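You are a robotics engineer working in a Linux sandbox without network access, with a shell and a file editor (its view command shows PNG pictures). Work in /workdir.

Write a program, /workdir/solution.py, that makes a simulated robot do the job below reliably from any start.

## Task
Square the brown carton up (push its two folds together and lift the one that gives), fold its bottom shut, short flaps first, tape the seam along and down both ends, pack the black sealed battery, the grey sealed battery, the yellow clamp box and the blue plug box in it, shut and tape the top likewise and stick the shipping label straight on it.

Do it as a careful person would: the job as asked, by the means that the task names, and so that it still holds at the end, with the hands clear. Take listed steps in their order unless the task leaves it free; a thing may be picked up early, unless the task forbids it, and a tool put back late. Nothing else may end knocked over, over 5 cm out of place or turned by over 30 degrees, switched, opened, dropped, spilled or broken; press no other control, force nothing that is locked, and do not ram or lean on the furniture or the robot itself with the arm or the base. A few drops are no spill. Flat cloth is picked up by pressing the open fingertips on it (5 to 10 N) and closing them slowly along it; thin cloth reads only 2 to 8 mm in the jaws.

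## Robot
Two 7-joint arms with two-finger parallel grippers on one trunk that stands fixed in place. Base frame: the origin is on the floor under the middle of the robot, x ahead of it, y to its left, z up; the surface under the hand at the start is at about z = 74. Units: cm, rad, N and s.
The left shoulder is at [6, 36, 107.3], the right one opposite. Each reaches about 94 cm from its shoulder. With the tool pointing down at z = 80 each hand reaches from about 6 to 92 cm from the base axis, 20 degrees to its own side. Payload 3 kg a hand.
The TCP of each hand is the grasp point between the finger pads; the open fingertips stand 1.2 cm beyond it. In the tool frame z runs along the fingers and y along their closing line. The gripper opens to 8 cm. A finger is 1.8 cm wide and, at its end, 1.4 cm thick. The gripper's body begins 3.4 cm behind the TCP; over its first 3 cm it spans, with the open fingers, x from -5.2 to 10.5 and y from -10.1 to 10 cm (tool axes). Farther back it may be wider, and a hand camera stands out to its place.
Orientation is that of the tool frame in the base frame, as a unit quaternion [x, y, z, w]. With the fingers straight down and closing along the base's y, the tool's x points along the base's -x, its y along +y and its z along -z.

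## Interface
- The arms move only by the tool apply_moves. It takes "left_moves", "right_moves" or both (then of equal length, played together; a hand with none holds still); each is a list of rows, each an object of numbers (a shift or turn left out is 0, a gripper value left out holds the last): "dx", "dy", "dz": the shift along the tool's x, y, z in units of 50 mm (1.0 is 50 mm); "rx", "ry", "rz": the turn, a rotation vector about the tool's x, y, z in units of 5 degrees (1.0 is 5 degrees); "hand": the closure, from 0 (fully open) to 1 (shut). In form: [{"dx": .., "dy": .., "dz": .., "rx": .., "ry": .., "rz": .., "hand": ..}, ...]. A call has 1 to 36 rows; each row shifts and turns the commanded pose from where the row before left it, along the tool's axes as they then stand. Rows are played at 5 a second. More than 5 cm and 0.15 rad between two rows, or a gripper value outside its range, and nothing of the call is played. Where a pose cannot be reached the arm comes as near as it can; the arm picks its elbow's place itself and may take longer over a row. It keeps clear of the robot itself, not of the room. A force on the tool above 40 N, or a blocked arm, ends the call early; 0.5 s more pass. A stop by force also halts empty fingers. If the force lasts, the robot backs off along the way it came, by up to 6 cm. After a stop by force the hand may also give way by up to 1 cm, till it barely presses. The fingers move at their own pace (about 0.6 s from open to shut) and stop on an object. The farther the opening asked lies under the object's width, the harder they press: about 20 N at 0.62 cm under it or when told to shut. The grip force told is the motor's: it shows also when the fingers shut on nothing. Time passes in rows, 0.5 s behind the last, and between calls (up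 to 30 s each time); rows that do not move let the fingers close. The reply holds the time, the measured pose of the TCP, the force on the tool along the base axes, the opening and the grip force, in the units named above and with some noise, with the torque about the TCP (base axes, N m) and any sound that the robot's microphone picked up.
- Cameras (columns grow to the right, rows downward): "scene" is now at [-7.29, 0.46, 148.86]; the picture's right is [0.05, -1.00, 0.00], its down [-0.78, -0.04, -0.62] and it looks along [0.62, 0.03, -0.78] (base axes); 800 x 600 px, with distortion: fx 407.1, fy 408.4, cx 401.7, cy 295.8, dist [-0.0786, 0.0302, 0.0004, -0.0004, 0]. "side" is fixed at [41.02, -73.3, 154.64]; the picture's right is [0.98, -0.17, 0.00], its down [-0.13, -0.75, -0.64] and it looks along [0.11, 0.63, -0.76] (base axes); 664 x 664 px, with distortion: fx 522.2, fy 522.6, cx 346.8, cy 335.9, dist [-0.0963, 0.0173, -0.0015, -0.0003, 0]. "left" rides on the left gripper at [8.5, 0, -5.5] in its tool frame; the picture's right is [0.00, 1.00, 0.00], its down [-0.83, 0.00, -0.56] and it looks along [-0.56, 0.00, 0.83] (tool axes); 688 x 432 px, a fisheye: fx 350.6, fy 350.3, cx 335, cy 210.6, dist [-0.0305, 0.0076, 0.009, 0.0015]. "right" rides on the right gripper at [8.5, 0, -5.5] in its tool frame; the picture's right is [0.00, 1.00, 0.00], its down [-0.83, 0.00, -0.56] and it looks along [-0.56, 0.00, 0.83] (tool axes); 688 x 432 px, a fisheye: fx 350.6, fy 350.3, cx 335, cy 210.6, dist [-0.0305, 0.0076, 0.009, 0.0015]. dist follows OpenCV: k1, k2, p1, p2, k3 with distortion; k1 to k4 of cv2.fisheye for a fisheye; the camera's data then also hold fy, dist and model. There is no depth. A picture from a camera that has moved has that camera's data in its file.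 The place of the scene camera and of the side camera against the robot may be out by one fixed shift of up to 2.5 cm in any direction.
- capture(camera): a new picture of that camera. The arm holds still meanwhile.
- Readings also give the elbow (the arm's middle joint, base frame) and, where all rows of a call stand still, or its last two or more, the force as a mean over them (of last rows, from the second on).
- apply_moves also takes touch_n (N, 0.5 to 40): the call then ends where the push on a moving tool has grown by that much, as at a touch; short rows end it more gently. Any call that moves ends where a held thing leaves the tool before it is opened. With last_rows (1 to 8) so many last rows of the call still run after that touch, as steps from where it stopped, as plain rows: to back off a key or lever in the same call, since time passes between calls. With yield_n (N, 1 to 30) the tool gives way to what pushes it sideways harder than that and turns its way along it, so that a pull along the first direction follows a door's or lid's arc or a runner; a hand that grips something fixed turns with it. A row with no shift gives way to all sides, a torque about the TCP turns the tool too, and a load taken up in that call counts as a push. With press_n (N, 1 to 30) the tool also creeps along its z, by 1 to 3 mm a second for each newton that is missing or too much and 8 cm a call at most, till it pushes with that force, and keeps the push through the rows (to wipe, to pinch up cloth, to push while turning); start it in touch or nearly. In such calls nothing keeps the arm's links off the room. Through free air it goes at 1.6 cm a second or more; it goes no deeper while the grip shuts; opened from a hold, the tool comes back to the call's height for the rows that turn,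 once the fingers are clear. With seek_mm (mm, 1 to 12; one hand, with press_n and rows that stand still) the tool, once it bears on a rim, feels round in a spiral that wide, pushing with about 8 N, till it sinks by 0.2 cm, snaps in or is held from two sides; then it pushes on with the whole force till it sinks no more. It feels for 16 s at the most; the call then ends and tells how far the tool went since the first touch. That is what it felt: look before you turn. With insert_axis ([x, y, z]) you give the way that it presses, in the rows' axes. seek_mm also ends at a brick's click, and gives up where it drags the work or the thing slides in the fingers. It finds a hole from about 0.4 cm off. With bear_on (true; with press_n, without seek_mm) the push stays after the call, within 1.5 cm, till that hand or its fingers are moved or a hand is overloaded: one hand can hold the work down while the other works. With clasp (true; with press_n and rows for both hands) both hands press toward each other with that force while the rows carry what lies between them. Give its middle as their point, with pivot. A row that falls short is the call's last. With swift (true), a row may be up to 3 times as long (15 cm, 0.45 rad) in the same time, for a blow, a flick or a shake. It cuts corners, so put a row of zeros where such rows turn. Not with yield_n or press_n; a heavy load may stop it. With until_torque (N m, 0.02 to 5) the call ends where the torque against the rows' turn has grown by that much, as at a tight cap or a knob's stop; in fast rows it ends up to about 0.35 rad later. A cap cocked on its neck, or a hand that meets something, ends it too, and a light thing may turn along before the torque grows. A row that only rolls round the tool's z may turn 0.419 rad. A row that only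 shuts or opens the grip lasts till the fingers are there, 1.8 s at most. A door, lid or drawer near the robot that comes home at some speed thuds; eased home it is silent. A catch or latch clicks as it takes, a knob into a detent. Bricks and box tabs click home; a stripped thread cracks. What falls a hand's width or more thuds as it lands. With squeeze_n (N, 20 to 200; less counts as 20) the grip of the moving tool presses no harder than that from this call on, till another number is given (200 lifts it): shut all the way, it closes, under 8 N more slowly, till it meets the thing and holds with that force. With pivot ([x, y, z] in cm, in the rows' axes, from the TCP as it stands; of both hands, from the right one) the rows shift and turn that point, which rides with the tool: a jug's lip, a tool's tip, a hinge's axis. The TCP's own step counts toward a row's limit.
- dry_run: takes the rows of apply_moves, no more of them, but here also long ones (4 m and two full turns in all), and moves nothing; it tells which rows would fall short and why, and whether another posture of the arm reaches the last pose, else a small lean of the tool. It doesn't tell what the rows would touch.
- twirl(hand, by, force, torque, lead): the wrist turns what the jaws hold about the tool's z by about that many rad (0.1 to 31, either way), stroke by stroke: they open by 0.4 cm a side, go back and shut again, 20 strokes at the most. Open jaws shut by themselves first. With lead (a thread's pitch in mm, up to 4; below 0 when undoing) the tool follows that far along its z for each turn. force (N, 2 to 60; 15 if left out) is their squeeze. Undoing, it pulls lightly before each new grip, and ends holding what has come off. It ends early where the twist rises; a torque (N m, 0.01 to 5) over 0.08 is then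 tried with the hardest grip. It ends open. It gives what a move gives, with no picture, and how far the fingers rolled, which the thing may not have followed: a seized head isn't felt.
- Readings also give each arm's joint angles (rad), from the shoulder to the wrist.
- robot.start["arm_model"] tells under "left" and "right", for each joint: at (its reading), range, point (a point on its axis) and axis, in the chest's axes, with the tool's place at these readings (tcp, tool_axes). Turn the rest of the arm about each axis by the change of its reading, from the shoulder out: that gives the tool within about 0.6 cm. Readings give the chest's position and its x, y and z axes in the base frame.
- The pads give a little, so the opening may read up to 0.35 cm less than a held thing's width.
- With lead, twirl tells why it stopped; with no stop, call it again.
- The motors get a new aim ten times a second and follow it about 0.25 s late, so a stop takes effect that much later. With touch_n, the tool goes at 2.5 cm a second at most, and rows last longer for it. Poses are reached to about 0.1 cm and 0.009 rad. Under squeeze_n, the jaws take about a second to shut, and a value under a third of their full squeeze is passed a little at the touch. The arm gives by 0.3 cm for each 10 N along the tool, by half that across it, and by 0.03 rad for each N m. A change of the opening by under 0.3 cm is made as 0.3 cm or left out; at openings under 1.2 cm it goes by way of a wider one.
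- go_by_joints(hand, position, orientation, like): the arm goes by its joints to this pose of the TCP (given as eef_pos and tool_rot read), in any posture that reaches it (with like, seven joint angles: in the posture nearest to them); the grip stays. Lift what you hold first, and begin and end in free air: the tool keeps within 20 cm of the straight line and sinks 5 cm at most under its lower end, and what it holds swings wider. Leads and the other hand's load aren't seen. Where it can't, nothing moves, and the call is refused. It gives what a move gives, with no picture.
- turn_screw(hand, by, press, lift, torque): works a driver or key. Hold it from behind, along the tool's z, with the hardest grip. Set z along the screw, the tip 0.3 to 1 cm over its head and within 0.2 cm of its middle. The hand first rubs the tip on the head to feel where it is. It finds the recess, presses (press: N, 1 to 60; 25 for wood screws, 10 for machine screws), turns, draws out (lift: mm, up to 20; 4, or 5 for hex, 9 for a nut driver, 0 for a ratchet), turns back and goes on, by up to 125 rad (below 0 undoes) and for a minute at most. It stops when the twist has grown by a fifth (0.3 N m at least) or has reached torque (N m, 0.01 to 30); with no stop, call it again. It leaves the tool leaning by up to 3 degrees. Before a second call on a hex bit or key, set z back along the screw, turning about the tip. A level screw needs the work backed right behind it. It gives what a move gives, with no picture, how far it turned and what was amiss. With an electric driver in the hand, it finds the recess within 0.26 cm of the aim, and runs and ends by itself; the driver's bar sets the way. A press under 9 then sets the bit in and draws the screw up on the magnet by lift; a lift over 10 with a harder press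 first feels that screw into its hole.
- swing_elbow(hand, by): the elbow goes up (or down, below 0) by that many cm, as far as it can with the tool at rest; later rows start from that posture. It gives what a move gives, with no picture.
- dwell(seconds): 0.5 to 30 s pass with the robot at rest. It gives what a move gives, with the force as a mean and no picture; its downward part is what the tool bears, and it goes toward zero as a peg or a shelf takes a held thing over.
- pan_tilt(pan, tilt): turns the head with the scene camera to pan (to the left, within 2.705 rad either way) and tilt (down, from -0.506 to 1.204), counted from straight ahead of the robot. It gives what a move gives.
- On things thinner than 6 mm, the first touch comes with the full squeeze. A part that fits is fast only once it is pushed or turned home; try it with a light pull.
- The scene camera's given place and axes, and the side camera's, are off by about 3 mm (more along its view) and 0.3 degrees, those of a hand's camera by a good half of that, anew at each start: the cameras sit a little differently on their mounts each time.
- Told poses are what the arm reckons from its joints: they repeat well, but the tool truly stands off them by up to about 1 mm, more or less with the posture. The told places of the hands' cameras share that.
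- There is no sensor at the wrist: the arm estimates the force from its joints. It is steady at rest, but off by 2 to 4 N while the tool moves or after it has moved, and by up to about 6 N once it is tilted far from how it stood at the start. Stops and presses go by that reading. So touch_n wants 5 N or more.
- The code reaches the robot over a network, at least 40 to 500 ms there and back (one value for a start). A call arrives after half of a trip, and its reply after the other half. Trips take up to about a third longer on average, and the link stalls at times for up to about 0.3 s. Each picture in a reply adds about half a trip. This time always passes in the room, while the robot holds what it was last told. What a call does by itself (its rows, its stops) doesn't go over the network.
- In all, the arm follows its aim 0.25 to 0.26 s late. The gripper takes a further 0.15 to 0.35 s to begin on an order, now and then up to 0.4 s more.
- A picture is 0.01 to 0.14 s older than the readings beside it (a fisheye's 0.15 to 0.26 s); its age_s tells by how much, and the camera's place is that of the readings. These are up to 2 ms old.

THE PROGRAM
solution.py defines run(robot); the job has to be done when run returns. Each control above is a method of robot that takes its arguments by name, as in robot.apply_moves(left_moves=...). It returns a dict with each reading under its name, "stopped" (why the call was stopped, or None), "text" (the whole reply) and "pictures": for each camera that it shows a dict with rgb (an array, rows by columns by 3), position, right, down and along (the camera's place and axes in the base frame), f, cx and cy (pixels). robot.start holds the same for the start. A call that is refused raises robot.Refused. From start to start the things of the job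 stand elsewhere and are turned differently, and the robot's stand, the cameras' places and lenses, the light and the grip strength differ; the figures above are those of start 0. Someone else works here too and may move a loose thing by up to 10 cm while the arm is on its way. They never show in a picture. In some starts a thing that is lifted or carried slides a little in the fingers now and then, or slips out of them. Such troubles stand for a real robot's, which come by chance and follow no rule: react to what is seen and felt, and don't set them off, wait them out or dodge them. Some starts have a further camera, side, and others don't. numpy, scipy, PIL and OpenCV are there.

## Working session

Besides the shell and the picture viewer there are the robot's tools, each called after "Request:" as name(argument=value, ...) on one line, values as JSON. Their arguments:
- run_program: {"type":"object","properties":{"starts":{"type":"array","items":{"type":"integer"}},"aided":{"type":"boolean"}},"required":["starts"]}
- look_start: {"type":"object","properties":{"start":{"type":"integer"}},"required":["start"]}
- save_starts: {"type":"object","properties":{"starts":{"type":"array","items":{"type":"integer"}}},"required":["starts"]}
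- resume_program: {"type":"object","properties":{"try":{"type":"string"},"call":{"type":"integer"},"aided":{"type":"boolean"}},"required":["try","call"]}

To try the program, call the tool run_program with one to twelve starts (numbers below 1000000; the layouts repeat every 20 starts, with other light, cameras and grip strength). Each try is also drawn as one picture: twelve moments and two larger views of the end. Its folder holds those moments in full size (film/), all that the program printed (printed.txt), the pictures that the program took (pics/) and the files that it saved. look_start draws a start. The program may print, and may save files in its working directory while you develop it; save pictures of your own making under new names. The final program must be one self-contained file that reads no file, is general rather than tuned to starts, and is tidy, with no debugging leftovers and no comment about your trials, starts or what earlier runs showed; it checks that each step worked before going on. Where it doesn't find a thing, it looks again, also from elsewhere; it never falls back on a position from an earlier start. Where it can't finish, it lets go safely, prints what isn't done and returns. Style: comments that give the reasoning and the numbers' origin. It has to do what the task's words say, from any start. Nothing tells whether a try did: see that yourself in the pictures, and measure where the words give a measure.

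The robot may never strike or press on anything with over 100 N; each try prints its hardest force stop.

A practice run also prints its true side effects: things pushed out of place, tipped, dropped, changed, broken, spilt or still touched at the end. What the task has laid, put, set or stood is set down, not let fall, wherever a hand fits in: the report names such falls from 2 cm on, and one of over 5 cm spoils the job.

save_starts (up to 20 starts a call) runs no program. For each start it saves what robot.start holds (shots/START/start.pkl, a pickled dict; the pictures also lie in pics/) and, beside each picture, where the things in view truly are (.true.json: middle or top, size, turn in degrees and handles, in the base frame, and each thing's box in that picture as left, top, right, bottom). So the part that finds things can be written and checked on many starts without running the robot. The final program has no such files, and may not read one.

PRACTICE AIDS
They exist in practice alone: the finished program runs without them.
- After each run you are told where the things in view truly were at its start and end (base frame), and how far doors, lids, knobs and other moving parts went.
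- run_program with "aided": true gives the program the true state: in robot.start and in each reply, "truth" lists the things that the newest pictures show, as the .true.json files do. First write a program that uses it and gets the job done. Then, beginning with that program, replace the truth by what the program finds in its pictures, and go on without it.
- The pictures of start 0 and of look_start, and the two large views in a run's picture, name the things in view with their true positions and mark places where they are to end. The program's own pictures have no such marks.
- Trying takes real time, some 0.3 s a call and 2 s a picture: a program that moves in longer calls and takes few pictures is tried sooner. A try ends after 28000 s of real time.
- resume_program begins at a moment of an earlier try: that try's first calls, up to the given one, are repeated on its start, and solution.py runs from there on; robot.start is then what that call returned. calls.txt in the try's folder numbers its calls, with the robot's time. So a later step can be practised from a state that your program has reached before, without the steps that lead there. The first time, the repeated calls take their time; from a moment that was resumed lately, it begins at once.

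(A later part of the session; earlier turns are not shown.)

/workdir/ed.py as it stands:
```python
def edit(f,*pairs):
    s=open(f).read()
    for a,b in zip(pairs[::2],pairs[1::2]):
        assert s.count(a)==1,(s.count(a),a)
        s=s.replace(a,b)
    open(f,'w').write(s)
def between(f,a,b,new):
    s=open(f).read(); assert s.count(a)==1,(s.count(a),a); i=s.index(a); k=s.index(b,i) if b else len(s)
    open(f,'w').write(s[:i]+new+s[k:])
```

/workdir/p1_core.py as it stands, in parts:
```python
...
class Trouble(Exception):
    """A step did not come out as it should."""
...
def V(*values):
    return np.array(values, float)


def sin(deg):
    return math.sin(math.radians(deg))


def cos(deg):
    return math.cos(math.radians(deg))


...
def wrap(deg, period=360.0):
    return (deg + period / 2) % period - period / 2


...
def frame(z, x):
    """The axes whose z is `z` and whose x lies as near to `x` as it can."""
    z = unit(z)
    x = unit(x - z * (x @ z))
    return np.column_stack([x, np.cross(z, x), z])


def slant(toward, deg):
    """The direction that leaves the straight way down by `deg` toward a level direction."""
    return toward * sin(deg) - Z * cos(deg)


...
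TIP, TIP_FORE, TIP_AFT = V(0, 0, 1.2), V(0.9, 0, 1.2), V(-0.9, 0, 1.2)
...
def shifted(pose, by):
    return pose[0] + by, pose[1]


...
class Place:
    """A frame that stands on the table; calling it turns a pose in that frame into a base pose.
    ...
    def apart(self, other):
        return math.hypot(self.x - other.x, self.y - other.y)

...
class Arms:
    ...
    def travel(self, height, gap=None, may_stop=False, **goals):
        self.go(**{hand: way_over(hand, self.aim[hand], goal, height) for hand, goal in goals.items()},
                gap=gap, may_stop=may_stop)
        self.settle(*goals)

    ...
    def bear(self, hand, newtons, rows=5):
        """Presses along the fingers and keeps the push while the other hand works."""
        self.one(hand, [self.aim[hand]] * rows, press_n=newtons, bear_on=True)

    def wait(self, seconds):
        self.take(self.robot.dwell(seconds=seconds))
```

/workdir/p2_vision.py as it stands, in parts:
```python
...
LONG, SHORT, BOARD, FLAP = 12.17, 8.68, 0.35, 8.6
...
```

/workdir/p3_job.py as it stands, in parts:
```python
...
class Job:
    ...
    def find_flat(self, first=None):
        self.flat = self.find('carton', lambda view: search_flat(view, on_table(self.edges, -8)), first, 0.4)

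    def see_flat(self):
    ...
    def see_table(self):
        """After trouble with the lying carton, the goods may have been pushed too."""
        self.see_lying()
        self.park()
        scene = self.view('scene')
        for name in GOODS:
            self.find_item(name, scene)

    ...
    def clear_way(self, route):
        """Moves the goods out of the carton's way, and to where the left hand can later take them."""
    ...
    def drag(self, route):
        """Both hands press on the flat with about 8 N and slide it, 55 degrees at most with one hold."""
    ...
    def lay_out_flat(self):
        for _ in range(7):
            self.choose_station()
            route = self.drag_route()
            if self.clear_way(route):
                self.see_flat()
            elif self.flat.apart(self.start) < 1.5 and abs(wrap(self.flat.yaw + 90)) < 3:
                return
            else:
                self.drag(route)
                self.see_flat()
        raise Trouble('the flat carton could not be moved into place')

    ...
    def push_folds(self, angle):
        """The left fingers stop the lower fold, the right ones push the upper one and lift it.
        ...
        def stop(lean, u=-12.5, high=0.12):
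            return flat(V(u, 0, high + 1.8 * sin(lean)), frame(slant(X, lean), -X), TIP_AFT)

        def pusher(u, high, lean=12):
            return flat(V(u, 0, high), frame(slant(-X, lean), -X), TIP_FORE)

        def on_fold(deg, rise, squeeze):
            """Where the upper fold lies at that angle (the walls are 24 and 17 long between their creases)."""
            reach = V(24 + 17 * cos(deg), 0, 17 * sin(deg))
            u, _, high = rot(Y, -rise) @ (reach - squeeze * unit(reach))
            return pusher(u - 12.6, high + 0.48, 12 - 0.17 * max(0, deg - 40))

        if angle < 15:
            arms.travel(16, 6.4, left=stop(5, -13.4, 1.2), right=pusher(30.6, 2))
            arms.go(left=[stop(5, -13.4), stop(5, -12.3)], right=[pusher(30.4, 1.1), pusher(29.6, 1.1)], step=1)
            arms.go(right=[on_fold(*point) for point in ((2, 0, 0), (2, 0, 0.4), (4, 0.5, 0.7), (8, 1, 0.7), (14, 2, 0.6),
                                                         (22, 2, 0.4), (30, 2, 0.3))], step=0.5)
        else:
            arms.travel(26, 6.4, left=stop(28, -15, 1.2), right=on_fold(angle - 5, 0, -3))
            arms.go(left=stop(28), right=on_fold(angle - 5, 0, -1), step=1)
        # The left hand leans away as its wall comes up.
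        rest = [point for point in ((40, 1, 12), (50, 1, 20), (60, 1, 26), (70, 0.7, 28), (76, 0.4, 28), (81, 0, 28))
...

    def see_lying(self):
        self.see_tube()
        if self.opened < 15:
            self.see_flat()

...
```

```bash
cd /workdir && cat mk && cat dbg.py && cat x6.py && ./lg2 123_start147 200 | sed -n 1,400p | grep -n "push_folds\|see_tube\|square" | head -50
```

```text
#!/usr/bin/env python3
"""mk [final] | mk [last=N] [run step]"""
import sys,json,glob
a=sys.argv[1:]; src=''.join(open('/workdir/'+f).read() for f in ('p1_core.py','p2_vision.py','p3_job.py'))
if a!=['final']:
    last=99; res=None
    ex=open('/workdir/'+a.pop(0)[2:]).read() if a and a[0].startswith('x=') else ''
    if a and a[0].startswith('last='): last=int(a.pop(0)[5:])
    if a:
        d=glob.glob('/workdir/runs/'+a[0]+'*')[0]; res=[r for r in map(json.loads,open(d+'/steps.jsonl')) if r['step']==int(a[1])][0]
        c=[l.split() for l in open(d+'/calls.txt') if l[0].isdigit()]
        print('try',d.split('/')[-1],'call',[l[0] for l in c if float(l[1])<=res['t']+.051 and l[3]!='dry_run'][-1])
    src+=open('/workdir/dbg.py').read()+'inf = math.inf\nRESUME = %r\nLAST = %d\n'%(res,last)
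    if ex: src+=ex+'\ndef run(robot):\n    j=Job(robot); _job[0]=j; vars(j).update(_load(RESUME["state"])); experiment(j,j.arms)\n'
compile(src,'s','exec'); open('/workdir/solution.py','w').write(src)


# ===== practice-only logging =====
import sys as _sys, json as _json, time as _time, traceback as _tb
_log = open('log.txt', 'w')
def LOG(*a): print(*a, file=_log, flush=True)
_T = {}; _W = ['']
JOINTS = True
_J0 = solid.__code__.co_firstlineno - 6
def _carton():
    o = []
    for n, v in _T.items():
        if n == 'brown carton inside': o.append('B%s/%d' % (v['top'], v['yaw']))
        elif n == 'brown carton' and abs(v['tilt'] - 90) > 1: o.append('C%s/%d/t%d' % (v['centre'], v['yaw'], v['tilt']))
        elif n.endswith('flap') and 1.5 <= abs(v['now']) and abs(v['now'] - 90) > 1.5: o.append('%s=%d' % (''.join(w[:1] if w != 'back' else 'k' for w in n.split()[2:4]), round(v['now'])))
        elif n == 'red tape gun' and any(w in _W[0] for w in ('gun', 'run_tape', 'experi', 'feel')): o.append('G%s/%d/t%d' % (v['centre'], v['yaw'], v['tilt']) if _job[0].arms.gap('right') > 3 else 'Gh%s/%d/t%d' % (np.round((v['centre'] - _job[0].arms.pose('right')[0]) @ _job[0].arms.pose('right')[1] @ GUN_SLANT.T - V(GUN_GRIP[0], 1.83, 0), 1).tolist(), v['yaw'], v['tilt']))
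        elif n in GOODS and 'put_in' in _W[0] and v['centre'][1] < 20: o.append('%s%s/%d/t%d' % (n[:3], v['centre'], v['yaw'], v['tilt']))
        elif n.endswith('left wall'): o.append('w=%d' % v['now'])
    return ' '.join(sorted(o)).replace(', ', ',')
def _where():
    f = _sys._getframe(2)
    while f.f_code.co_name in ('go', 'one', 'travel', 'jaws', 'bear', 'wait', 'take', 'view', 'unwind', '<listcomp>', '<dictcomp>'): f = f.f_back
    return '%s:%d' % (f.f_code.co_name[:10], f.f_lineno - _J0)
_take = Arms.take
_prev = ''
_moved = [HANDS]
_go = Arms.go
def go(self, left=None, right=None, **k):
    _moved[0] = [h for h, w in zip(HANDS, (left, right)) if w is not None]
    try: return _go(self, left, right, **k)
    finally: _moved[0] = HANDS
Arms.go = go
def _logged(self, reply):
    _take(self, reply)
    if reply.get('truth') is not None:
        _T.clear(); _T.update({t['name']: t for t in reply['truth']})
    if reply.get('pictures'):
        LOG('%6.1f %s PIC %s' % (self.now['time_s'], _where(), list(reply['pictures'])))
        with open('pics.jsonl', 'a') as f: f.write(_json.dumps(dict(t=reply.get('time_s'), at=_where(), cam=list(reply['pictures']), truth=reply.get('truth'), gap={h: self.gap(h) for h in HANDS}, state=_dump(_job[0]))) + '\n')
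        return reply
    global _prev
    _W[0] = _where(); c = _carton(); c, _prev = ('' if c == _prev else c), c
    L = self.now; r = lambda v: '[' + ','.join('%.0f' % x for x in v) + ']'; q = lambda v: '[' + ','.join('%.1f' % x for x in v) + ']'
    short = [k[:12] + str(reply[k]) for k in reply if 'out of reach' in k]
    LOG('%6.1f' % L['time_s'], _where(), *['%s%s F%s g%.1f%s' % (h[0].upper(), q(L[h + '_eef_pos']), r(L[h + '_force']), L[h + '_finger_gap'], '/%dN' % L[h + '_finger_force'] if L[h + '_finger_force'] > 5 and L[h + '_finger_gap'] > 1 else '') for h in HANDS if h in _moved[0]], c,
        *(['J' + ''.join(q(L[h + '_joint angles']) for h in HANDS if h in _moved[0])] if JOINTS and {_sys._getframe(k).f_code.co_name for k in (1, 2, 3)} & {'travel', 'unwind', 'run_tape', 'end_tape', 'return_gun'} or short else []), reply.get('heard') or '', ('!! ' + reply['stopped'][11:130].replace('the force on the tool changed by as much as was asked', 'TOUCH').split('; the comm')[0]) if reply.get('stopped') else '', *short)
    return reply
Arms.take = _logged
def _dump(o):
    if isinstance(o, Job): return {k: _dump(v) for k, v in vars(o).items() if k not in ('robot', 'arms', 'put_back')}
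    if isinstance(o, Place): return ['#P', float(o.x), float(o.y), float(o.yaw), o.side]
    if isinstance(o, Item): return ['#I', o.name, _dump(o.place), list(o.size)]
    if isinstance(o, np.ndarray): return ['#A', o.tolist()]
    if isinstance(o, dict): return {k: _dump(v) for k, v in o.items()}
    if isinstance(o, (list, tuple)): return [_dump(v) for v in o]
    return o.item() if isinstance(o, np.generic) else o
def _load(o):
    if isinstance(o, dict): return {k: _load(v) for k, v in o.items()}
    if isinstance(o, list) and o and o[0] == '#P': return Place(*o[1:])
    if isinstance(o, list) and o and o[0] == '#I': return Item(o[1], _load(o[2]), tuple(o[3]))
    if isinstance(o, list) and o and o[0] == '#A': return np.array(o[1])
    if isinstance(o, list): return [_load(v) for v in o]
    return o
def _tr(n):
    t = _T.get(n); return t and '%s %s t%s' % (t.get('centre') or t.get('top'), t['yaw'], t.get('tilt'))
def _wrap(owner, name, show):
    f = getattr(owner, name) if owner else globals()[name]
    def g(*a, **k):
        r = f(*a, **k); LOG('       >', name, show(r, *a)); return r
    setattr(owner, name, g) if owner else globals().__setitem__(name, g)
_wrap(Job, 'see_flat', lambda r, j: (j.flat, _tr('brown carton')))
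_wrap(Job, 'count_in', lambda r, j: (round(j.filled), list(j.items)))
_wrap(Job, 'gun_in_hand', lambda r, j: np.round(r, 1))
_wrap(Job, 'taped', lambda r, j: r)
_lg = Job.let_go
def _let_go(j):
    e = _sys.exc_info()[1]; e and LOG('TROUBLE', repr(e)[:120], [f.name + ':' + str(f.lineno - _J0) for f in _tb.extract_tb(e.__traceback__)][-4:]); _lg(j)
Job.let_go = _let_go
_wrap(Job, 'see_tube', lambda r, j: (j.flat, round(j.opened), _tr('brown carton'), _carton()))
_wrap(Job, 'see_box', lambda r, j, *a: (j.box, np.round(j.flaps), _carton()))
_wrap(Job, 'still_there', lambda r, j, n: (r, n, j.items[n].place, j.items[n].size, _tr(n)))
_wrap(Job, 'find_item', lambda r, j, n, *a: (n, j.items[n].place, j.items[n].size, _tr(n)))
_wrap(Job, 'choose_station', lambda r, j: (j.station, j.start))
_wrap(Job, 'find_gun', lambda r, j, *a: (j.gun, j.gun.side, _tr('red tape gun')))
_wrap(Job, 'take_gun', lambda r, j: (j.gun, _tr('red tape gun')))
_wrap(Job, 'take_label', lambda r, j: (j.label, _tr('shipping label')))
_wrap(Job, 'feel', lambda r, j, *a: (np.round(r[0], 2), r[1], np.round(j.roller_at(), 2)))
_wrap(Job, 'put_in', lambda r, j, i, *a: (i.name, _tr(i.name)))
_wrap(Arms, 'reaches', lambda r, a, h, w: (r, np.round(w[-1][0]), np.round(w[-1][1][:, 2], 1)))
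_refine = refine
def refine(*a, **k):
    r = _refine(*a, **k)
    if _sys._getframe(1).f_code.co_name in ('see_box', 'see_tube', 'survey'): LOG('       > refine', np.round(r[0], 1), 'fit %.2f' % r[1])
    return r
_job = [None]
_steps = Job.steps
def _all_steps(self):
    _job[0] = self
    if RESUME: vars(self).update(_load(RESUME['state']))
    def logged(k, name, step):
        def go():
            LOG('=== STEP', k, name)
            with open('steps.jsonl', 'a') as f: f.write(_json.dumps(dict(step=k, t=self.arms.now['time_s'], state=_dump(self))) + '\n')
            try: step()
            except BaseException as e:
                LOG('FAILED', repr(e), ''.join(_tb.format_tb(e.__traceback__)[-3:]) if not isinstance(e, Trouble) else [f.name + ':' + str(f.lineno) for f in _tb.extract_tb(e.__traceback__)]); raise
        return name, go
    return [logged(k, *s) for k, s in enumerate(_steps(self))][RESUME['step'] if RESUME else 0:LAST + 1]
Job.steps = _all_steps
def experiment(j,arms):
    go=arms.go
    def go2(*a,**k):
        f=_sys._getframe(1)
        if f.f_code.co_name=='end_tape' and k.get('turn')==3 and 'level' in f.f_locals:
            for p in arms.paths({'right':[k['right']]},0.35,3,None)['right']:
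                n=len(arms.heard); go(right=p[:2],step=5); LOG('JJ',np.round(j.roller_at()-(0,0,f.f_locals['top']),2),np.round(arms.force('right')),arms.heard[n:])
            return False
        return go(*a,**k)
    arms.go=go2
    j.tape()
68: 156.3 push_folds:512 L[50.6,27.2,76.5] F[-0,0,-0] g6.4 R[50.4,-18.9,76.9] F[0,-2,0] g6.4 [0.2,0.4,0.2,2.5,0.6,0.2,1.4] 
69: 158.0 push_folds:513 L[50.5,26.1,75.5] F[0,0,-0] g6.4 R[50.5,-17.9,76.1] F[2,-1,-0] g6.4 
70: 163.9 push_folds:514 R[50.5,-14.0,85.3] F[1,-6,-1] g6.4 C[50.6,13.3,74.4]/-90/t1 w=32 
71: 167.4 push_folds:522 L[50.6,26.7,75.7] F[-0,2,0] g6.4 R[50.5,-2.3,92.4] F[2,-4,0] g6.4 C[50.6,13.0,74.2]/-90/t0 w=81 
72: 169.1 push_folds:525 R[50.5,-2.1,92.3] F[-1,-5,10] g6.4 C[50.6,13.0,74.2]/-90/t0 w=82 
73: 172.0 push_folds:527 L[50.6,44.2,97.5] F[0,0,-0] g6.4 C[50.6,13.0,74.2]/-90/t0 w=82 
74: 175.2 push_folds:534 R[50.6,11.9,87.8] F[0,-1,-0] g6.4 C[50.8,21.6,74.2]/-90/t0 w=26 
75: 188.1 push_folds:535 L[50.6,44.1,97.4] F[-0,1,0] g6.4 R[50.6,11.9,87.8] F[0,-1,-0] g6.4 
76: 191.6 push_folds:536 R[50.5,0.5,95.0] F[2,0,1] g6.4 
77: > see_tube ((50.7, 21.5, -90.3 deg), 29, None, ' w=26')
78: 207.4 push_folds:517 L[50.9,37.7,76.8] F[1,1,1] g6.4 R[50.5,-9.8,82.8] F[2,-2,0] g6.4 w=26 [1.4,0.5,-0.8,2.3,1.1,0.6,1.3] 
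79: 208.9 push_folds:518 L[50.7,35.3,75.6] F[2,1,1] g6.4 R[50.6,-7.6,82.4] F[1,-2,-0] g6.4 
80: 212.8 push_folds:522 L[50.7,35.3,75.6] F[0,1,1] g6.4 R[50.8,6.5,92.4] F[0,-0,1] g6.4 
81: 214.6 push_folds:525 R[50.7,6.6,91.5] F[0,-0,0] g6.4 
82: 217.5 push_folds:527 L[50.9,52.8,97.4] F[0,0,-0] g6.4 
83: 220.6 push_folds:534 R[50.8,20.8,85.8] F[3,-1,0] g6.4 
84: 233.5 push_folds:535 L[50.8,52.8,97.4] F[1,0,-0] g6.4 R[50.8,20.8,85.8] F[2,-1,1] g6.4 
85: 237.0 push_folds:536 R[50.7,9.4,93.2] F[2,-1,1] g6.4 
86: > see_tube ((50.7, 21.5, -90.4 deg), 29, None, ' w=26')
87: 252.9 push_folds:517 L[51.0,37.9,76.8] F[2,-0,0] g6.4 R[50.5,-9.7,82.9] F[1,-1,-0] g6.4 [1.3,0.4,-0.7,2.3,1.0,0.5,1.3] 
88: 254.5 push_folds:518 L[50.8,35.3,75.6] F[0,0,1] g6.4 R[50.5,-7.6,82.5] F[2,0,-0] g6.4 
89: 258.4 push_folds:522 L[50.8,35.3,75.6] F[2,0,1] g6.4 R[50.6,6.5,92.3] F[1,-1,1] g6.4 
90: 260.1 push_folds:525 R[50.6,6.6,90.7] F[1,-0,1] g6.4 
91: 263.0 push_folds:527 L[50.9,52.7,97.5] F[1,0,-0] g6.4 
92: > see_tube ((50.7, 21.5, -90.3 deg), 29, None, ' w=26')
93: 278.9 push_folds:517 L[51.0,37.8,76.9] F[1,1,1] g6.4 R[50.6,-9.8,82.8] F[0,-1,1] g6.4 [1.2,0.4,-0.7,2.3,1.0,0.5,1.3] 
94: 280.4 push_folds:518 L[50.8,35.5,75.5] F[0,3,4] g6.5 R[50.6,-7.6,82.5] F[2,-2,0] g6.4 
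95: 284.4 push_folds:522 L[50.8,35.5,75.5] F[0,2,4] g6.5 R[50.7,6.5,92.4] F[2,-0,1] g6.4 
96: 286.1 push_folds:525 R[50.7,6.7,91.2] F[1,-1,1] g6.4 
97: 289.0 push_folds:527 L[50.8,52.9,97.4] F[-0,0,-0] g6.4 
98: > see_tube ((50.7, 21.5, -90.3 deg), 29, None, ' w=26')
99:TROUBLE Trouble('the carton does not stay square') ['attempt:113', 'square:547']
100: > see_tube ((50.7, 21.4, -90.3 deg), 29, None, ' w=26')
105: 330.6 push_folds:517 L[50.8,37.8,76.7] F[0,2,1] g6.4 R[50.6,-9.5,82.9] F[1,-1,-0] g6.4 C[50.8,21.6,74.2]/-90/t0 w=26 [0.1,0.4,0.4,2.4,0.1,0.3,1.9] 
106: 332.1 push_folds:518 L[50.8,35.3,75.5] F[1,2,0] g6.4 R[50.6,-7.6,82.5] F[1,0,1] g6.4 
107: 336.0 push_folds:522 L[50.8,35.3,75.5] F[1,1,-0] g6.4 R[50.6,6.3,92.4] F[2,-2,-1] g6.4 
108: 337.7 push_folds:525 R[50.6,6.5,90.7] F[1,-1,1] g6.4 
109: 340.6 push_folds:527 L[50.8,52.8,97.5] F[0,1,-0] g6.4 
110: > see_tube ((50.7, 21.5, -90.3 deg), 29, '[50.8, 21.6, 74.2] -90.0 t0', ' C[50.8,21.6,74.2]/-90/t0 w=26')
111: 356.5 push_folds:517 L[50.8,37.8,76.7] F[-0,0,1] g6.4 R[50.6,-9.7,82.8] F[2,-2,1] g6.4 [1.2,0.4,-0.7,2.3,1.0,0.5,1.3] 
112: 358.0 push_folds:518 L[50.8,35.4,75.6] F[0,1,0] g6.4 R[50.6,-7.6,82.5] F[1,-1,-1] g6.4 
113: 361.9 push_folds:522 L[50.8,35.4,75.6] F[1,2,0] g6.4 R[50.7,6.4,92.3] F[2,-2,-0] g6.4 
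114: 363.7 push_folds:525 R[50.7,6.6,90.9] F[2,-1,-0] g6.4 
115: 366.6 push_folds:527 L[50.9,52.8,97.4] F[-0,1,0] g6.4 
116: > see_tube ((50.7, 21.5, -90.3 deg), 29, '[50.8, 21.6, 74.2] -90.0 t0', ' C[50.8,21.6,74.2]/-90/t0 w=26')
117: 382.7 push_folds:517 L[51.0,37.9,76.7] F[0,1,1] g6.4 R[50.5,-9.6,82.8] F[2,-1,0] g6.4 [1.2,0.4,-0.7,2.3,1.0,0.5,1.3] 
118: 384.2 push_folds:518 L[50.8,35.3,75.7] F[-1,1,0] g6.4 R[50.6,-7.6,82.5] F[2,-1,0] g6.4 
119: 388.2 push_folds:522 L[50.8,35.3,75.7] F[0,2,1] g6.4 R[50.6,6.4,92.4] F[0,0,-0] g6.4 
120: 389.9 push_folds:525 R[50.6,6.6,90.7] F[2,-2,0] g6.4 
121: 392.8 push_folds:527 L[50.7,52.7,97.4] F[1,0,1] g6.4 
```

```bash
cd /workdir && grep -n "def tube" -A22 p2_vision.py && grep -n "^BOARD\|^LONG\|^FLAT\|^ON_FLAPS\|^FLAP" -A1 p2_vision.py && awk '$2>=150 && $2<=210' runs/123_start147/calls.txt | cut -c1-90
```

```text
380:def tube(numbers):
381-    """The carton lying with open ends: x, y, yaw and the angle of its short walls."""
382-    angle = np.clip(numbers[3], 0, 140)
383-    rise = 2 * (SHORT + BOARD / 2) * V(cos(angle), 0, sin(angle))
384-    near, along, deep = V(-LONG - BOARD / 2, -13.55, 0), (2 * LONG + BOARD) * X, 27.1 * Y
385-    return Place(*numbers[:3]).point([face(near, along, deep), face(near + rise, along, deep),
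386-                                      face(near, rise, deep), face(near + along, rise, deep)])
387-
388-
389-def carton(numbers, crease):
390-    """The standing carton: x, y, yaw, its skew, and how far the flaps at +y, -y, +x and -x are folded in."""
391-    a, b = LONG + BOARD / 2, SHORT + BOARD / 2
392-    faces = [face(V(-a, -b, 0), 2 * a * X, 2 * b * Y)]
393-    for (out, along, far, half, high), fold in zip(((Y, X, b, a, crease + BOARD), (-Y, X, b, a, crease + BOARD),
394-                                                    (X, Y, a, b, crease), (-X, Y, a, b, crease)), numbers[4:]):
395-        faces.append(face(far * out - half * along, 2 * half * along, high * Z))
396-        half -= 0.4
397-        faces.append(face((far - 0.1) * out - half * along + high * Z, 2 * half * along,
398-                          FLAP * (Z * cos(fold) - out * sin(fold))))
399-    faces = np.array(faces)
400-    faces[..., 0] += faces[..., 1] * sin(numbers[3])
401-    return Place(*numbers[:3]).point(faces)
402-
350:LONG, SHORT, BOARD, FLAP = 12.17, 8.68, 0.35, 8.6
351-# The height of the short flaps' creases when it stands on its open top flaps, and on its shut bottom.
352:ON_FLAPS, ON_BOTTOM = 18.3, 9.95
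353-# Flat or as a tube its frame lies in the middle of the long wall that is on the table, with x
--
355:FLAT = block((-11.9, -13.7, 0), (29.1, 13.7, 0.9))
356-SLOT = 2 * SHORT - LONG
76 156.3 s apply_moves
77 158.0 s apply_moves
78 163.9 s apply_moves
79 167.4 s apply_moves
80 169.1 s apply_moves
81 172.0 s apply_moves
82 175.2 s apply_moves
83 188.1 s dwell
84 191.6 s apply_moves
85 198.1 s apply_moves
86 198.5 s capture
87 199.1 s capture
88 207.4 s apply_moves
89 208.9 s apply_moves
```

```bash
cd /workdir && cp p3_job.py p3_job.bak_0440 && cat > e1.py <<'EOF'
from ed import *
s=open('p3_job.py').read()
a=s.index("        if angle < 15:\n            arms.travel(16, 6.4")
b=s.index("    def see_lying(self):")
new='''        def in_line(deg, off):
            """The fingertips' ends on the fold of a carton that stands open, nearly in line with the wall under it."""
            return flat(V(11.7, 0, BOARD) + (17 + off) * V(cos(deg), 0, sin(deg)),
                        frame(slant(-X, min(62, 96 - deg)), -X), TIP)

        if angle < 15:
            arms.travel(16, 6.4, left=stop(5, -13.4, 1.2), right=pusher(30.6, 2))
            arms.go(left=[stop(5, -13.4), stop(5, -12.3)], right=[pusher(30.4, 1.1), pusher(29.6, 1.1)], step=1)
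            arms.go(right=[on_fold(*point) for point in ((2, 0, 0), (2, 0, 0.4), (4, 0.5, 0.7), (8, 1, 0.7), (14, 2, 0.6),
                                                         (22, 2, 0.4), (30, 2, 0.3))], step=0.5)
            # The left hand leans away as its wall comes up.
            rest = ((40, 1, 12), (50, 1, 20), (60, 1, 26), (70, 0.7, 28), (76, 0.4, 28), (81, 0, 28))
            arms.go(left=[stop(lean) for _, _, lean in rest], right=[on_fold(deg, rise, 0) for deg, rise, _ in rest],
                    step=1.5, turn=5)
        else:
            arms.travel(26, 6.4, left=stop(28, -15, 1.2), right=in_line(angle, 3))
            arms.go(left=stop(28), right=in_line(angle, 0.5), step=1)
            arms.go(right=[in_line(deg, -0.4) for deg in np.linspace(angle, 81, 10)], step=1, turn=4)
        expected = arms.aim['right'][0][2]
        arms.bear('right', 10, rows=4)
        held = arms.aim['right']

        def arc(deg, lift):
            return shifted(held, flat.axes @ V(17 * (cos(deg) - cos(81)), 0, 17 * (sin(deg) - sin(81)) + lift))

        # The left hand has to make room, so from here on only the press keeps the carton from sliding: 0.45 cm of
        # the arm's give is 15 N. Once the walls are past the upright the press itself bends them, and is eased.
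        arms.go(right=[arc(81, -0.45)] * 2)
        arms.go(left=[stop(28, -14, 1), stop(20, -30, 22)], step=3, turn=7)
        if held[0][2] < expected - 1.2:                     # the fingers found no carton under them
            return
        arms.go(right=[arc(deg, np.interp(deg, (97, 117), (-0.45, 0.15))) for deg in np.linspace(81, 132, 14)], step=1.5)
        arms.wait(12)
        arms.go(right=[arc(deg, 0.25) for deg in range(130, 89, -5)] + [arc(90, 0.6), arc(90, 1.2), arc(90, 3)], step=1.5)

    def square(self):
        for _ in range(4):
            if 80 < self.opened < 105:
                return
            if self.opened < 50:
                self.lay_out_flat()
            self.push_folds(self.opened)
            self.see_lying()
        if not 80 < self.opened < 105:
            raise Trouble('the carton does not stay square')

'''
open('p3_job.py','w').write(s[:a]+new+s[b:])
edit('p3_job.py','''            if self.clear_way(route):
                self.see_flat()
            elif self.flat.apart(self.start) < 1.5 and abs(wrap(self.flat.yaw + 90)) < 3:
                return
            else:
                self.drag(route)
                self.see_flat()
''','''            if not self.clear_way(route):
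                if self.flat.apart(self.start) < 1.5 and abs(wrap(self.flat.yaw + 90)) < 3:
                    return
                self.drag(route)
            self.see_flat() if self.opened < 15 else self.see_lying()
''')
edit('p2_vision.py',"rise = 2 * (SHORT + BOARD / 2) * V(cos(angle), 0, sin(angle))","rise = (2 * SHORT - BOARD) * V(cos(angle), 0, sin(angle)) + 2 * BOARD * Z")
EOF
PYTHONPATH=. python3 e1.py && cat > x6.py <<'EOF'
def experiment(j,arms):
    j.find_flat(); j.see_flat()
    go=arms.go
    def go2(*a,**k):
        w=k.get('right')
        if isinstance(w,list) and len(w)==14:
            for i in range(0,14,2): go(right=w[i:i+2],step=1.5)
            return False
        return go(*a,**k)
    arms.go=go2
    j.push_folds(0); j.see_lying()
EOF
./mk x=x6.py 123_start147 1
```

```text
try 123_start147 call 4
```

Request:
resume_program(try="123_start147", call=75, aided=true)

```text
start 147: the program ran to its end; ended at 214 s after 24 calls; force stops 0; side effects: none; picture: runs/124_start147/film.png
truly, at the start (base frame, cm): brown carton middle [36.7, 10.8, 74.2], turned -91.0 degrees; black sealed battery middle [37.2, 28.5, 76.9], turned 174.0 degrees; brown carton inside top [32.2, 10.8, 82.8], turned -91.0 degrees; grey sealed battery middle [62.3, 24.0, 76.9], turned 141.0 degrees; yellow clamp box middle [60.2, -8.7, 76.0], turned 127.0 degrees; blue plug box middle [49.2, 41.7, 76.2], turned -10.0 degrees; shipping label middle [61.0, -37.5, 81.5], turned -94.0 degrees; brown carton back wall middle [36.5, -6.2, 75.2], turned to 178.0 degrees (shut 90.0, open 0.0); brown carton back top flap middle [45.8, -6.3, 75.2], turned to 0.0 degrees (shut 90.0, open 0.0); brown carton back bottom flap middle [27.1, -6.1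, 75.2], turned to 0.0 degrees (shut 90.0, open 0.0); brown carton front top flap middle [46.1, 10.6, 74.2], turned to 0.0 degrees (shut 90.0, open 0.0); brown carton left wall middle [36.8, 14.3, 74.9], turned to 2.0 degrees (shut 90.0, open 0.0); brown carton left top flap middle [45.7, 14.2, 74.9], turned to 0.0 degrees (shut 90.0, open 0.0); brown carton front bottom flap middle [27.3, 10.9, 74.2], turned to 0.0 degrees (shut 90.0, open 0.0); brown carton left bottom flap middle [27.8, 14.4, 74.9], turned to 0.0 degrees (shut 90.0, open 0.0)
truly, at the end (base frame, cm): brown carton middle [50.4, 12.7, 74.2], turned -90.0 degrees; black sealed battery middle [70.0, 43.0, 76.9], turned 90.0 degrees; brown carton inside top [46.0, 12.8, 82.8], turned -90.0 degrees; grey sealed battery middle [75.2, 27.0, 76.9], turned 180.0 degrees; yellow clamp box middle [61.0, 49.0, 76.0], turned 180.0 degrees; blue plug box middle [70.0, 32.9, 76.2], turned -90.0 degrees; shipping label middle [61.0, -37.5, 81.5], turned -94.0 degrees; brown carton back bottom flap middle [41.1, 13.6, 91.5], turned to 0.0 degrees (shut 90.0, open 0.0); brown carton back wall middle [50.4, 13.5, 91.5], turned to 87.5 degrees (shut 90.0, open 0.0); brown carton right bottom flap middle [41.4, 1.0, 82.8], turned to 0.0 degrees (shut 90.0, open 0.0); brown carton left bottom flap middle [41.5, 25.4, 82.9], turned to 0.1 degrees (shut 90.0, open 0.0); brown carton right wall middle [50.4, 0.9, 82.9], turned to 92.5 degrees (shut 90.0, open 0.0); brown carton left wall middle [50.5, 25.3, 82.9], turned to 92.5 degrees (shut 90.0, open 0.0); brown carton back top flap middle [59.8, 13.4, 91.5], turned to 0.1 degrees (shut 90.0, open 0.0); brown carton right top flap middle [59.4, 0.9, 82.8], turned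 to 0.0 degrees (shut 90.0, open 0.0); brown carton left top flap middle [59.5, 25.2, 82.9], turned to 0.2 degrees (shut 90.0, open 0.0)
truly, parts that move: brown carton back wall turns from 90 (shut) to 0 (open) degrees: 178 at the start, 45.3 to 178 on the way, 87.5 at the end; brown carton back top flap turns from 90 (shut) to 0 (open) degrees: 0 at the start, 0 to 0.1 on the way, 0.1 at the end; brown carton back bottom flap turns from 90 (shut) to 0 (open) degrees: 0 at the start, 0 to 0 on the way, 0 at the end; brown carton front top flap turns from 90 (shut) to 0 (open) degrees: 0 at the start, 0 to 0.1 on the way, 0.1 at the end; brown carton left wall turns from 90 (shut) to 0 (open) degrees: 2 at the start, 2 to 134.7 on the way, 92.5 at the end; brown carton left top flap turns from 90 (shut) to 0 (open) degrees: 0 at the start, 0 to 0.2 on the way, 0.2 at the end; brown carton front bottom flap turns from 90 (shut) to 0 (open) degrees: 0 at the start, 0 to 0.2 on the way, 0.2 at the end; brown carton left bottom flap turns from 90 (shut) to 0 (open) degrees: 0 at the start, 0 to 0.1 on the way, 0.1 at the end
```

```bash
cd /workdir && ./lg2 124_start147 170
```

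```text
 > see_flat ((50.5, 12.9, -90.3 deg), '[50.5, 12.9, 74.2] -90.0 t0')
 163.8 go2:1411 L[50.6,27.4,76.4] F[-1,0,1] g6.4 R[50.5,-18.9,76.9] F[2,-1,-2] g6.4 
 165.5 go2:1411 L[50.6,26.1,75.4] F[0,2,-0] g6.4 R[50.3,-17.9,76.1] F[2,-1,-1] g6.4 
 171.4 go2:1411 R[50.4,-13.9,85.3] F[1,-5,1] g6.4 C[50.5,13.2,74.3]/-90/t1 w=34 
 175.0 go2:1411 L[50.6,26.8,75.7] F[1,4,1] g6.4 R[50.3,-2.2,92.4] F[0,-4,-0] g6.4 C[50.5,13.0,74.2]/-90/t0 w=82 
 176.7 go2:1411 R[50.4,-2.1,92.3] F[-2,-5,10] g6.4 C[50.5,13.0,74.2]/-90/t0 w=82 
 178.0 go2:1411 R[50.4,-2.1,92.3] F[-4,-6,18] g6.4 
 180.9 go2:1411 L[50.6,44.0,97.6] F[-0,1,-0] g6.4 C[50.5,13.0,74.2]/-90/t0 w=83 
 182.2 go2:1409 R[50.4,-0.8,92.4] F[1,-4,17] g6.4 C[50.5,13.0,74.2]/-90/t0 w=87 
 183.5 go2:1409 R[50.4,1.6,92.4] F[2,-2,16] g6.4 C[50.5,13.0,74.2]/-90/t0 w=95 
 184.8 go2:1409 R[50.4,3.9,92.1] F[3,-1,10] g6.4 C[50.5,13.0,74.2]/-90/t0 w=103 
 186.1 go2:1409 R[50.4,6.1,91.5] F[3,1,6] g6.4 C[50.5,13.0,74.2]/-90/t0 w=110 
 187.4 go2:1409 R[50.3,8.2,90.6] F[1,-1,4] g6.4 C[50.5,13.0,74.2]/-90/t0 w=118 
 188.7 go2:1409 R[50.3,10.1,89.4] F[2,-1,3] g6.4 C[50.5,13.0,74.2]/-90/t0 w=126 
 190.0 go2:1409 R[50.4,11.8,87.9] F[2,-0,1] g6.4 C[50.4,12.9,74.2]/-90/t0 w=134 
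 202.9 push_folds:541 L[50.7,44.0,97.5] F[0,1,-0] g6.4 R[50.4,11.9,87.9] F[3,-1,-0] g6.4 
 206.5 go2:1411 R[50.4,0.5,95.1] F[2,-0,1] g6.4 C[50.4,12.7,74.2]/-90/t0 w=92 
 213.0 go2:1411 L[43.7,31.2,112.8] F[0,1,-0] g8.0 R[43.5,-5.6,112.3] F[0,0,1] g8.0 
 > see_tube ((50.4, 12.6, -90.4 deg), 95, None, ' w=92')
```

```bash
cd /workdir && cat > x6.py <<'EOF'
def experiment(j,arms):
    j.flat=Place(50.5,13,-90); j.see_table()
    j.square()
EOF
./mk x=x6.py 123_start147 1; grep -n "push_folds:53[46]" runs/123_start157/log.txt | head -3 | cut -c1-150;  awk '$2>=110 && $2<=150' runs/123_start157/calls.txt | cut -c1-90
```

```text
try 123_start147 call 4
77: 116.9 push_folds:534 R[52.6,11.9,87.8] F[1,-2,1] g6.4 B[48.3,22.5,82.8]/-91 w=25  
79: 132.8 push_folds:536 R[52.5,0.5,95.0] F[-0,-1,-0] g6.4   
57 110.0 s apply_moves
58 111.5 s apply_moves
59 114.1 s apply_moves
60 116.9 s apply_moves
61 129.5 s dwell
62 132.8 s apply_moves
63 139.1 s apply_moves
64 139.2 s capture
65 139.4 s capture
66 147.6 s apply_moves
67 148.8 s apply_moves
68 150.0 s apply_moves
```

Request:
resume_program(try="123_start147", call=84, aided=true)

```text
start 147: the program ran to its end; ended at 304 s after 39 calls; force stops 0; side effects: none; picture: runs/125_start147/film.png
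truly, at the start (base frame, cm): brown carton middle [36.7, 10.8, 74.2], turned -91.0 degrees; black sealed battery middle [37.2, 28.5, 76.9], turned 174.0 degrees; brown carton inside top [32.2, 10.8, 82.8], turned -91.0 degrees; grey sealed battery middle [62.3, 24.0, 76.9], turned 141.0 degrees; yellow clamp box middle [60.2, -8.7, 76.0], turned 127.0 degrees; blue plug box middle [49.2, 41.7, 76.2], turned -10.0 degrees; shipping label middle [61.0, -37.5, 81.5], turned -94.0 degrees; brown carton back wall middle [36.5, -6.2, 75.2], turned to 178.0 degrees (shut 90.0, open 0.0); brown carton back top flap middle [45.8, -6.3, 75.2], turned to 0.0 degrees (shut 90.0, open 0.0); brown carton back bottom flap middle [27.1, -6.1, 75.2], turned to 0.0 degrees (shut 90.0, open 0.0); brown carton front top flap middle [46.1, 10.6, 74.2], turned to 0.0 degrees (shut 90.0, open 0.0); brown carton left wall middle [36.8, 14.3, 74.9], turned to 2.0 degrees (shut 90.0, open 0.0); brown carton left top flap middle [45.7, 14.2, 74.9], turned to 0.0 degrees (shut 90.0, open 0.0); brown carton front bottom flap middle [27.3, 10.9, 74.2], turned to 0.0 degrees (shut 90.0, open 0.0); brown carton left bottom flap middle [27.8, 14.4, 74.9], turned to 0.0 degrees (shut 90.0, open 0.0)
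truly, at the end (base frame, cm): brown carton middle [50.8, 13.1, 74.2], turned -91.0 degrees; black sealed battery middle [70.0, 43.0, 76.9], turned 90.0 degrees; brown carton inside top [46.4, 13.1, 82.8], turned -91.0 degrees; grey sealed battery middle [75.2, 27.0, 76.9], turned 180.0 degrees; yellow clamp box middle [61.0, 49.0, 76.0], turned 180.0 degrees; blue plug box middle [70.0, 32.9, 76.2], turned -90.0 degrees; shipping label middle [61.0, -37.5, 81.5], turned -94.0 degrees; brown carton back bottom flap middle [41.4, 14.0, 91.5], turned to 0.0 degrees (shut 90.0, open 0.0); brown carton back wall middle [50.8, 13.9, 91.5], turned to 87.2 degrees (shut 90.0, open 0.0); brown carton right bottom flap middle [41.7, 1.4, 82.8], turned to 0.0 degrees (shut 90.0, open 0.0); brown carton left bottom flap middle [42.0, 25.7, 82.9], turned to 0.1 degrees (shut 90.0, open 0.0); brown carton right wall middle [50.7, 1.3, 82.9], turned to 92.8 degrees (shut 90.0, open 0.0); brown carton left wall middle [51.0, 25.7, 82.8], turned to 92.8 degrees (shut 90.0, open 0.0); brown carton back top flap middle [60.2, 13.8, 91.5], turned to 0.1 degrees (shut 90.0, open 0.0); brown carton right top flap middle [59.7, 1.2, 82.8], turned to -0.0 degrees (shut 90.0, open 0.0); brown carton left top flap middle [59.9, 25.5, 82.9], turned to 0.2 degrees (shut 90.0, open 0.0)
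truly, parts that move: brown carton back wall turns from 90 (shut) to 0 (open) degrees: 178 at the start, 45 to 178 on the way, 87.2 at the end; brown carton back top flap turns from 90 (shut) to 0 (open) degrees: 0 at the start, 0 to 0.1 on the way, 0.1 at the end; brown carton back bottom flap turns from 90 (shut) to 0 (open) degrees: 0 at the start, 0 to 0 on the way, 0 at the end; brown carton front top flap turns from 90 (shut) to 0 (open) degrees: 0 at the start, 0 to 0.1 on the way, 0.1 at the end; brown carton left wall turns from 90 (shut) to 0 (open) degrees: 2 at the start, 2 to 135 on the way, 92.8 at the end; brown carton left top flap turns from 90 (shut) to 0 (open) degrees: 0 at the start, 0 to 0.2 on the way, 0.2 at the end; brown carton front bottom flap turns from 90 (shut) to 0 (open) degrees: 0 at the start, 0 to 0.2 on the way, 0.2 at the end; brown carton left bottom flap turns from 90 (shut) to 0 (open) degrees: 0 at the start, 0 to 0.1 on the way, 0.1 at the end
```

```bash
cd /workdir && ./lg2 125_start147 170 | cut -c1-170
```

```text
 > see_tube ((50.7, 21.4, -90.3 deg), 27, '[50.8, 21.6, 74.2] -90.0 t0', ' C[50.8,21.6,74.2]/-90/t0 w=26')
 > find_item ('yellow clamp box', (61.5, 49.4, -0.2 deg), (8.5, 5.0, 4.0), '[61.0, 49.0, 76.0] 180.0 t0')
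 > find_item ('blue plug box', (70.6, 33.2, -91.1 deg), (8.0, 4.5, 4.5), '[70.0, 32.9, 76.2] -90.0 t0')
 > find_item ('black sealed battery', (70.5, 43.3, 89.0 deg), (9.7, 4.3, 5.2), '[70.0, 43.0, 76.9] 90.0 t0')
 > find_item ('grey sealed battery', (75.8, 27.2, 180.5 deg), (9.7, 2.5, 5.2), '[75.2, 27.0, 76.9] 180.0 t0')
 > choose_station ((51.0, 7.0, 0.0 deg), (51.0, 13.0, -90.0 deg))
 216.2 drag:468 L[50.8,30.4,77.1] F[-0,1,-0] g8.0 R[50.7,6.5,77.1] F[1,-1,-0] g8.0 C[50.4,22.9,74.2]/-89/t0 w=3 [0.5,0.7,0.2,1.9,-0.3,0.6,-0.6] 
 218.3 drag:470 L[50.8,30.5,76.2] F[-2,1,2] g8.0 C[50.4,22.9,74.2]/-89/t0 w=2 !! row 6 (left hand): TOUCH
 220.0 drag:470 R[50.7,6.5,76.6] F[2,-2,1] g8.0 !! row 4 (right hand): TOUCH
 223.5 drag:472 L[51.1,22.1,76.1] F[-2,4,6] g8.0 R[51.0,-1.9,76.5] F[2,2,6] g8.0 C[50.7,14.6,74.2]/-89/t0 w=2 
 224.8 drag:473 L[50.9,22.0,78.8] F[-1,2,-0] g8.0 R[51.0,-2.0,79.2] F[1,-0,0] g8.0 
 > see_tube ((50.6, 14.2, -89.3 deg), 0, '[50.7, 14.6, 74.2] -89.0 t0', ' C[50.7,14.6,74.2]/-89/t0 w=2')
 > see_flat ((50.8, 14.6, -89.2 deg), '[50.7, 14.6, 74.2] -89.0 t0')
 > choose_station ((51.0, 7.0, 0.0 deg), (51.0, 13.0, -90.0 deg))
 236.8 drag:468 L[50.7,23.6,77.1] F[-1,-0,-1] g8.0 R[51.1,-0.6,77.2] F[2,-1,1] g8.0 [0.4,0.6,0.3,2.1,-0.3,0.5,-0.7] 
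 238.9 drag:470 L[50.7,23.6,76.1] F[0,1,0] g8.0 C[50.7,14.5,74.2]/-89/t0 w=2 !! row 6 (left hand): TOUCH
 240.8 drag:470 R[51.0,-0.5,76.6] F[2,-0,1] g8.0 !! row 5 (right hand): TOUCH
 244.4 drag:472 L[51.2,22.1,76.1] F[-0,4,6] g8.0 R[50.9,-1.9,76.5] F[1,0,6] g8.0 C[51.0,13.1,74.2]/-90/t0 w=2 
 245.7 drag:473 L[51.1,22.0,78.8] F[0,1,-0] g8.0 R[50.9,-2.0,79.1] F[2,-0,0] g8.0 
 > see_flat ((51.1, 13.1, -90.6 deg), '[51.0, 13.1, 74.2] -90.0 t0')
 > choose_station ((51.0, 7.0, 0.0 deg), (51.0, 13.0, -90.0 deg))
 258.4 push_folds:515 L[51.2,27.3,76.5] F[-0,1,2] g6.4 R[50.9,-19.0,77.1] F[-0,-1,1] g6.4 [-0.1,0.5,0.4,2.5,0.1,0.2,1.7] 
 260.2 push_folds:516 L[51.2,26.4,75.3] F[0,0,0] g6.4 R[50.7,-17.6,76.0] F[2,-1,-0] g6.4 
 266.1 push_folds:517 R[50.8,-13.5,85.2] F[2,-4,2] g6.4 C[51.0,13.4,74.2]/-90/t0 w=35 
 269.6 push_folds:521 L[51.2,27.0,75.7] F[1,3,1] g6.4 R[50.9,-1.9,92.4] F[2,-5,-0] g6.4 C[50.9,13.2,74.2]/-91/t0 w=82 
 271.3 push_folds:528 R[50.9,-1.8,92.3] F[-2,-5,10] g6.4 C[50.9,13.2,74.2]/-91/t0 w=83 
 272.6 push_folds:536 R[50.9,-1.8,92.3] F[-4,-6,18] g6.4 C[50.9,13.2,74.2]/-91/t0 w=83 
 275.7 push_folds:537 L[51.4,44.4,97.5] F[1,1,0] g6.4 C[50.9,13.3,74.2]/-91/t0 w=83 
 279.4 push_folds:540 R[51.0,12.3,87.8] F[1,-2,3] g6.4 C[50.8,13.2,74.2]/-91/t0 w=135 
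 292.3 push_folds:541 L[51.4,44.4,97.4] F[2,2,-0] g6.4 R[51.0,12.2,87.8] F[1,-0,3] g6.4 
 295.8 push_folds:542 R[50.8,1.0,95.0] F[3,-2,-0] g6.4 C[50.8,13.1,74.2]/-91/t0 w=92 
 > see_tube ((50.8, 12.9, -90.8 deg), 95, '[50.8, 13.1, 74.2] -91.0 t0', ' C[50.8,13.1,74.2]/-91/t0 w=92')
```

```bash
cd /workdir && grep -n "=== STEP\|TROUBLE\|FAILED" runs/123_start151/log.txt | cut -c1-170; awk '/=== STEP 7/,0' runs/123_start151/log.txt | cut -c1-230 | head -50
```

```text
1:=== STEP 0 finding the things
15:=== STEP 1 squaring the carton up
110:=== STEP 2 standing it up
128:=== STEP 3 folding the bottom
159:TROUBLE Trouble('a pose is out of reach') ['attempt:113', 'fold:691', 'go:1314', 'go:-590']
190:TROUBLE Trouble('stopped in row 11 (left hand): the force on the tool passed its limit at 46 N (the readings are from after the  ['attempt:113', 'fold:695', 'go:1314'
220:FAILED Trouble('stopped in row 11 (left hand): the force on the tool passed its limit at 47 N (the readings are from after the stop); the commanded pose is now the me
221:TROUBLE Trouble('stopped in row 11 (left hand): the force on the tool passed its limit at 47 N (the readings are from after the  ['attempt:117', 'fold:695', 'go:1314'
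```

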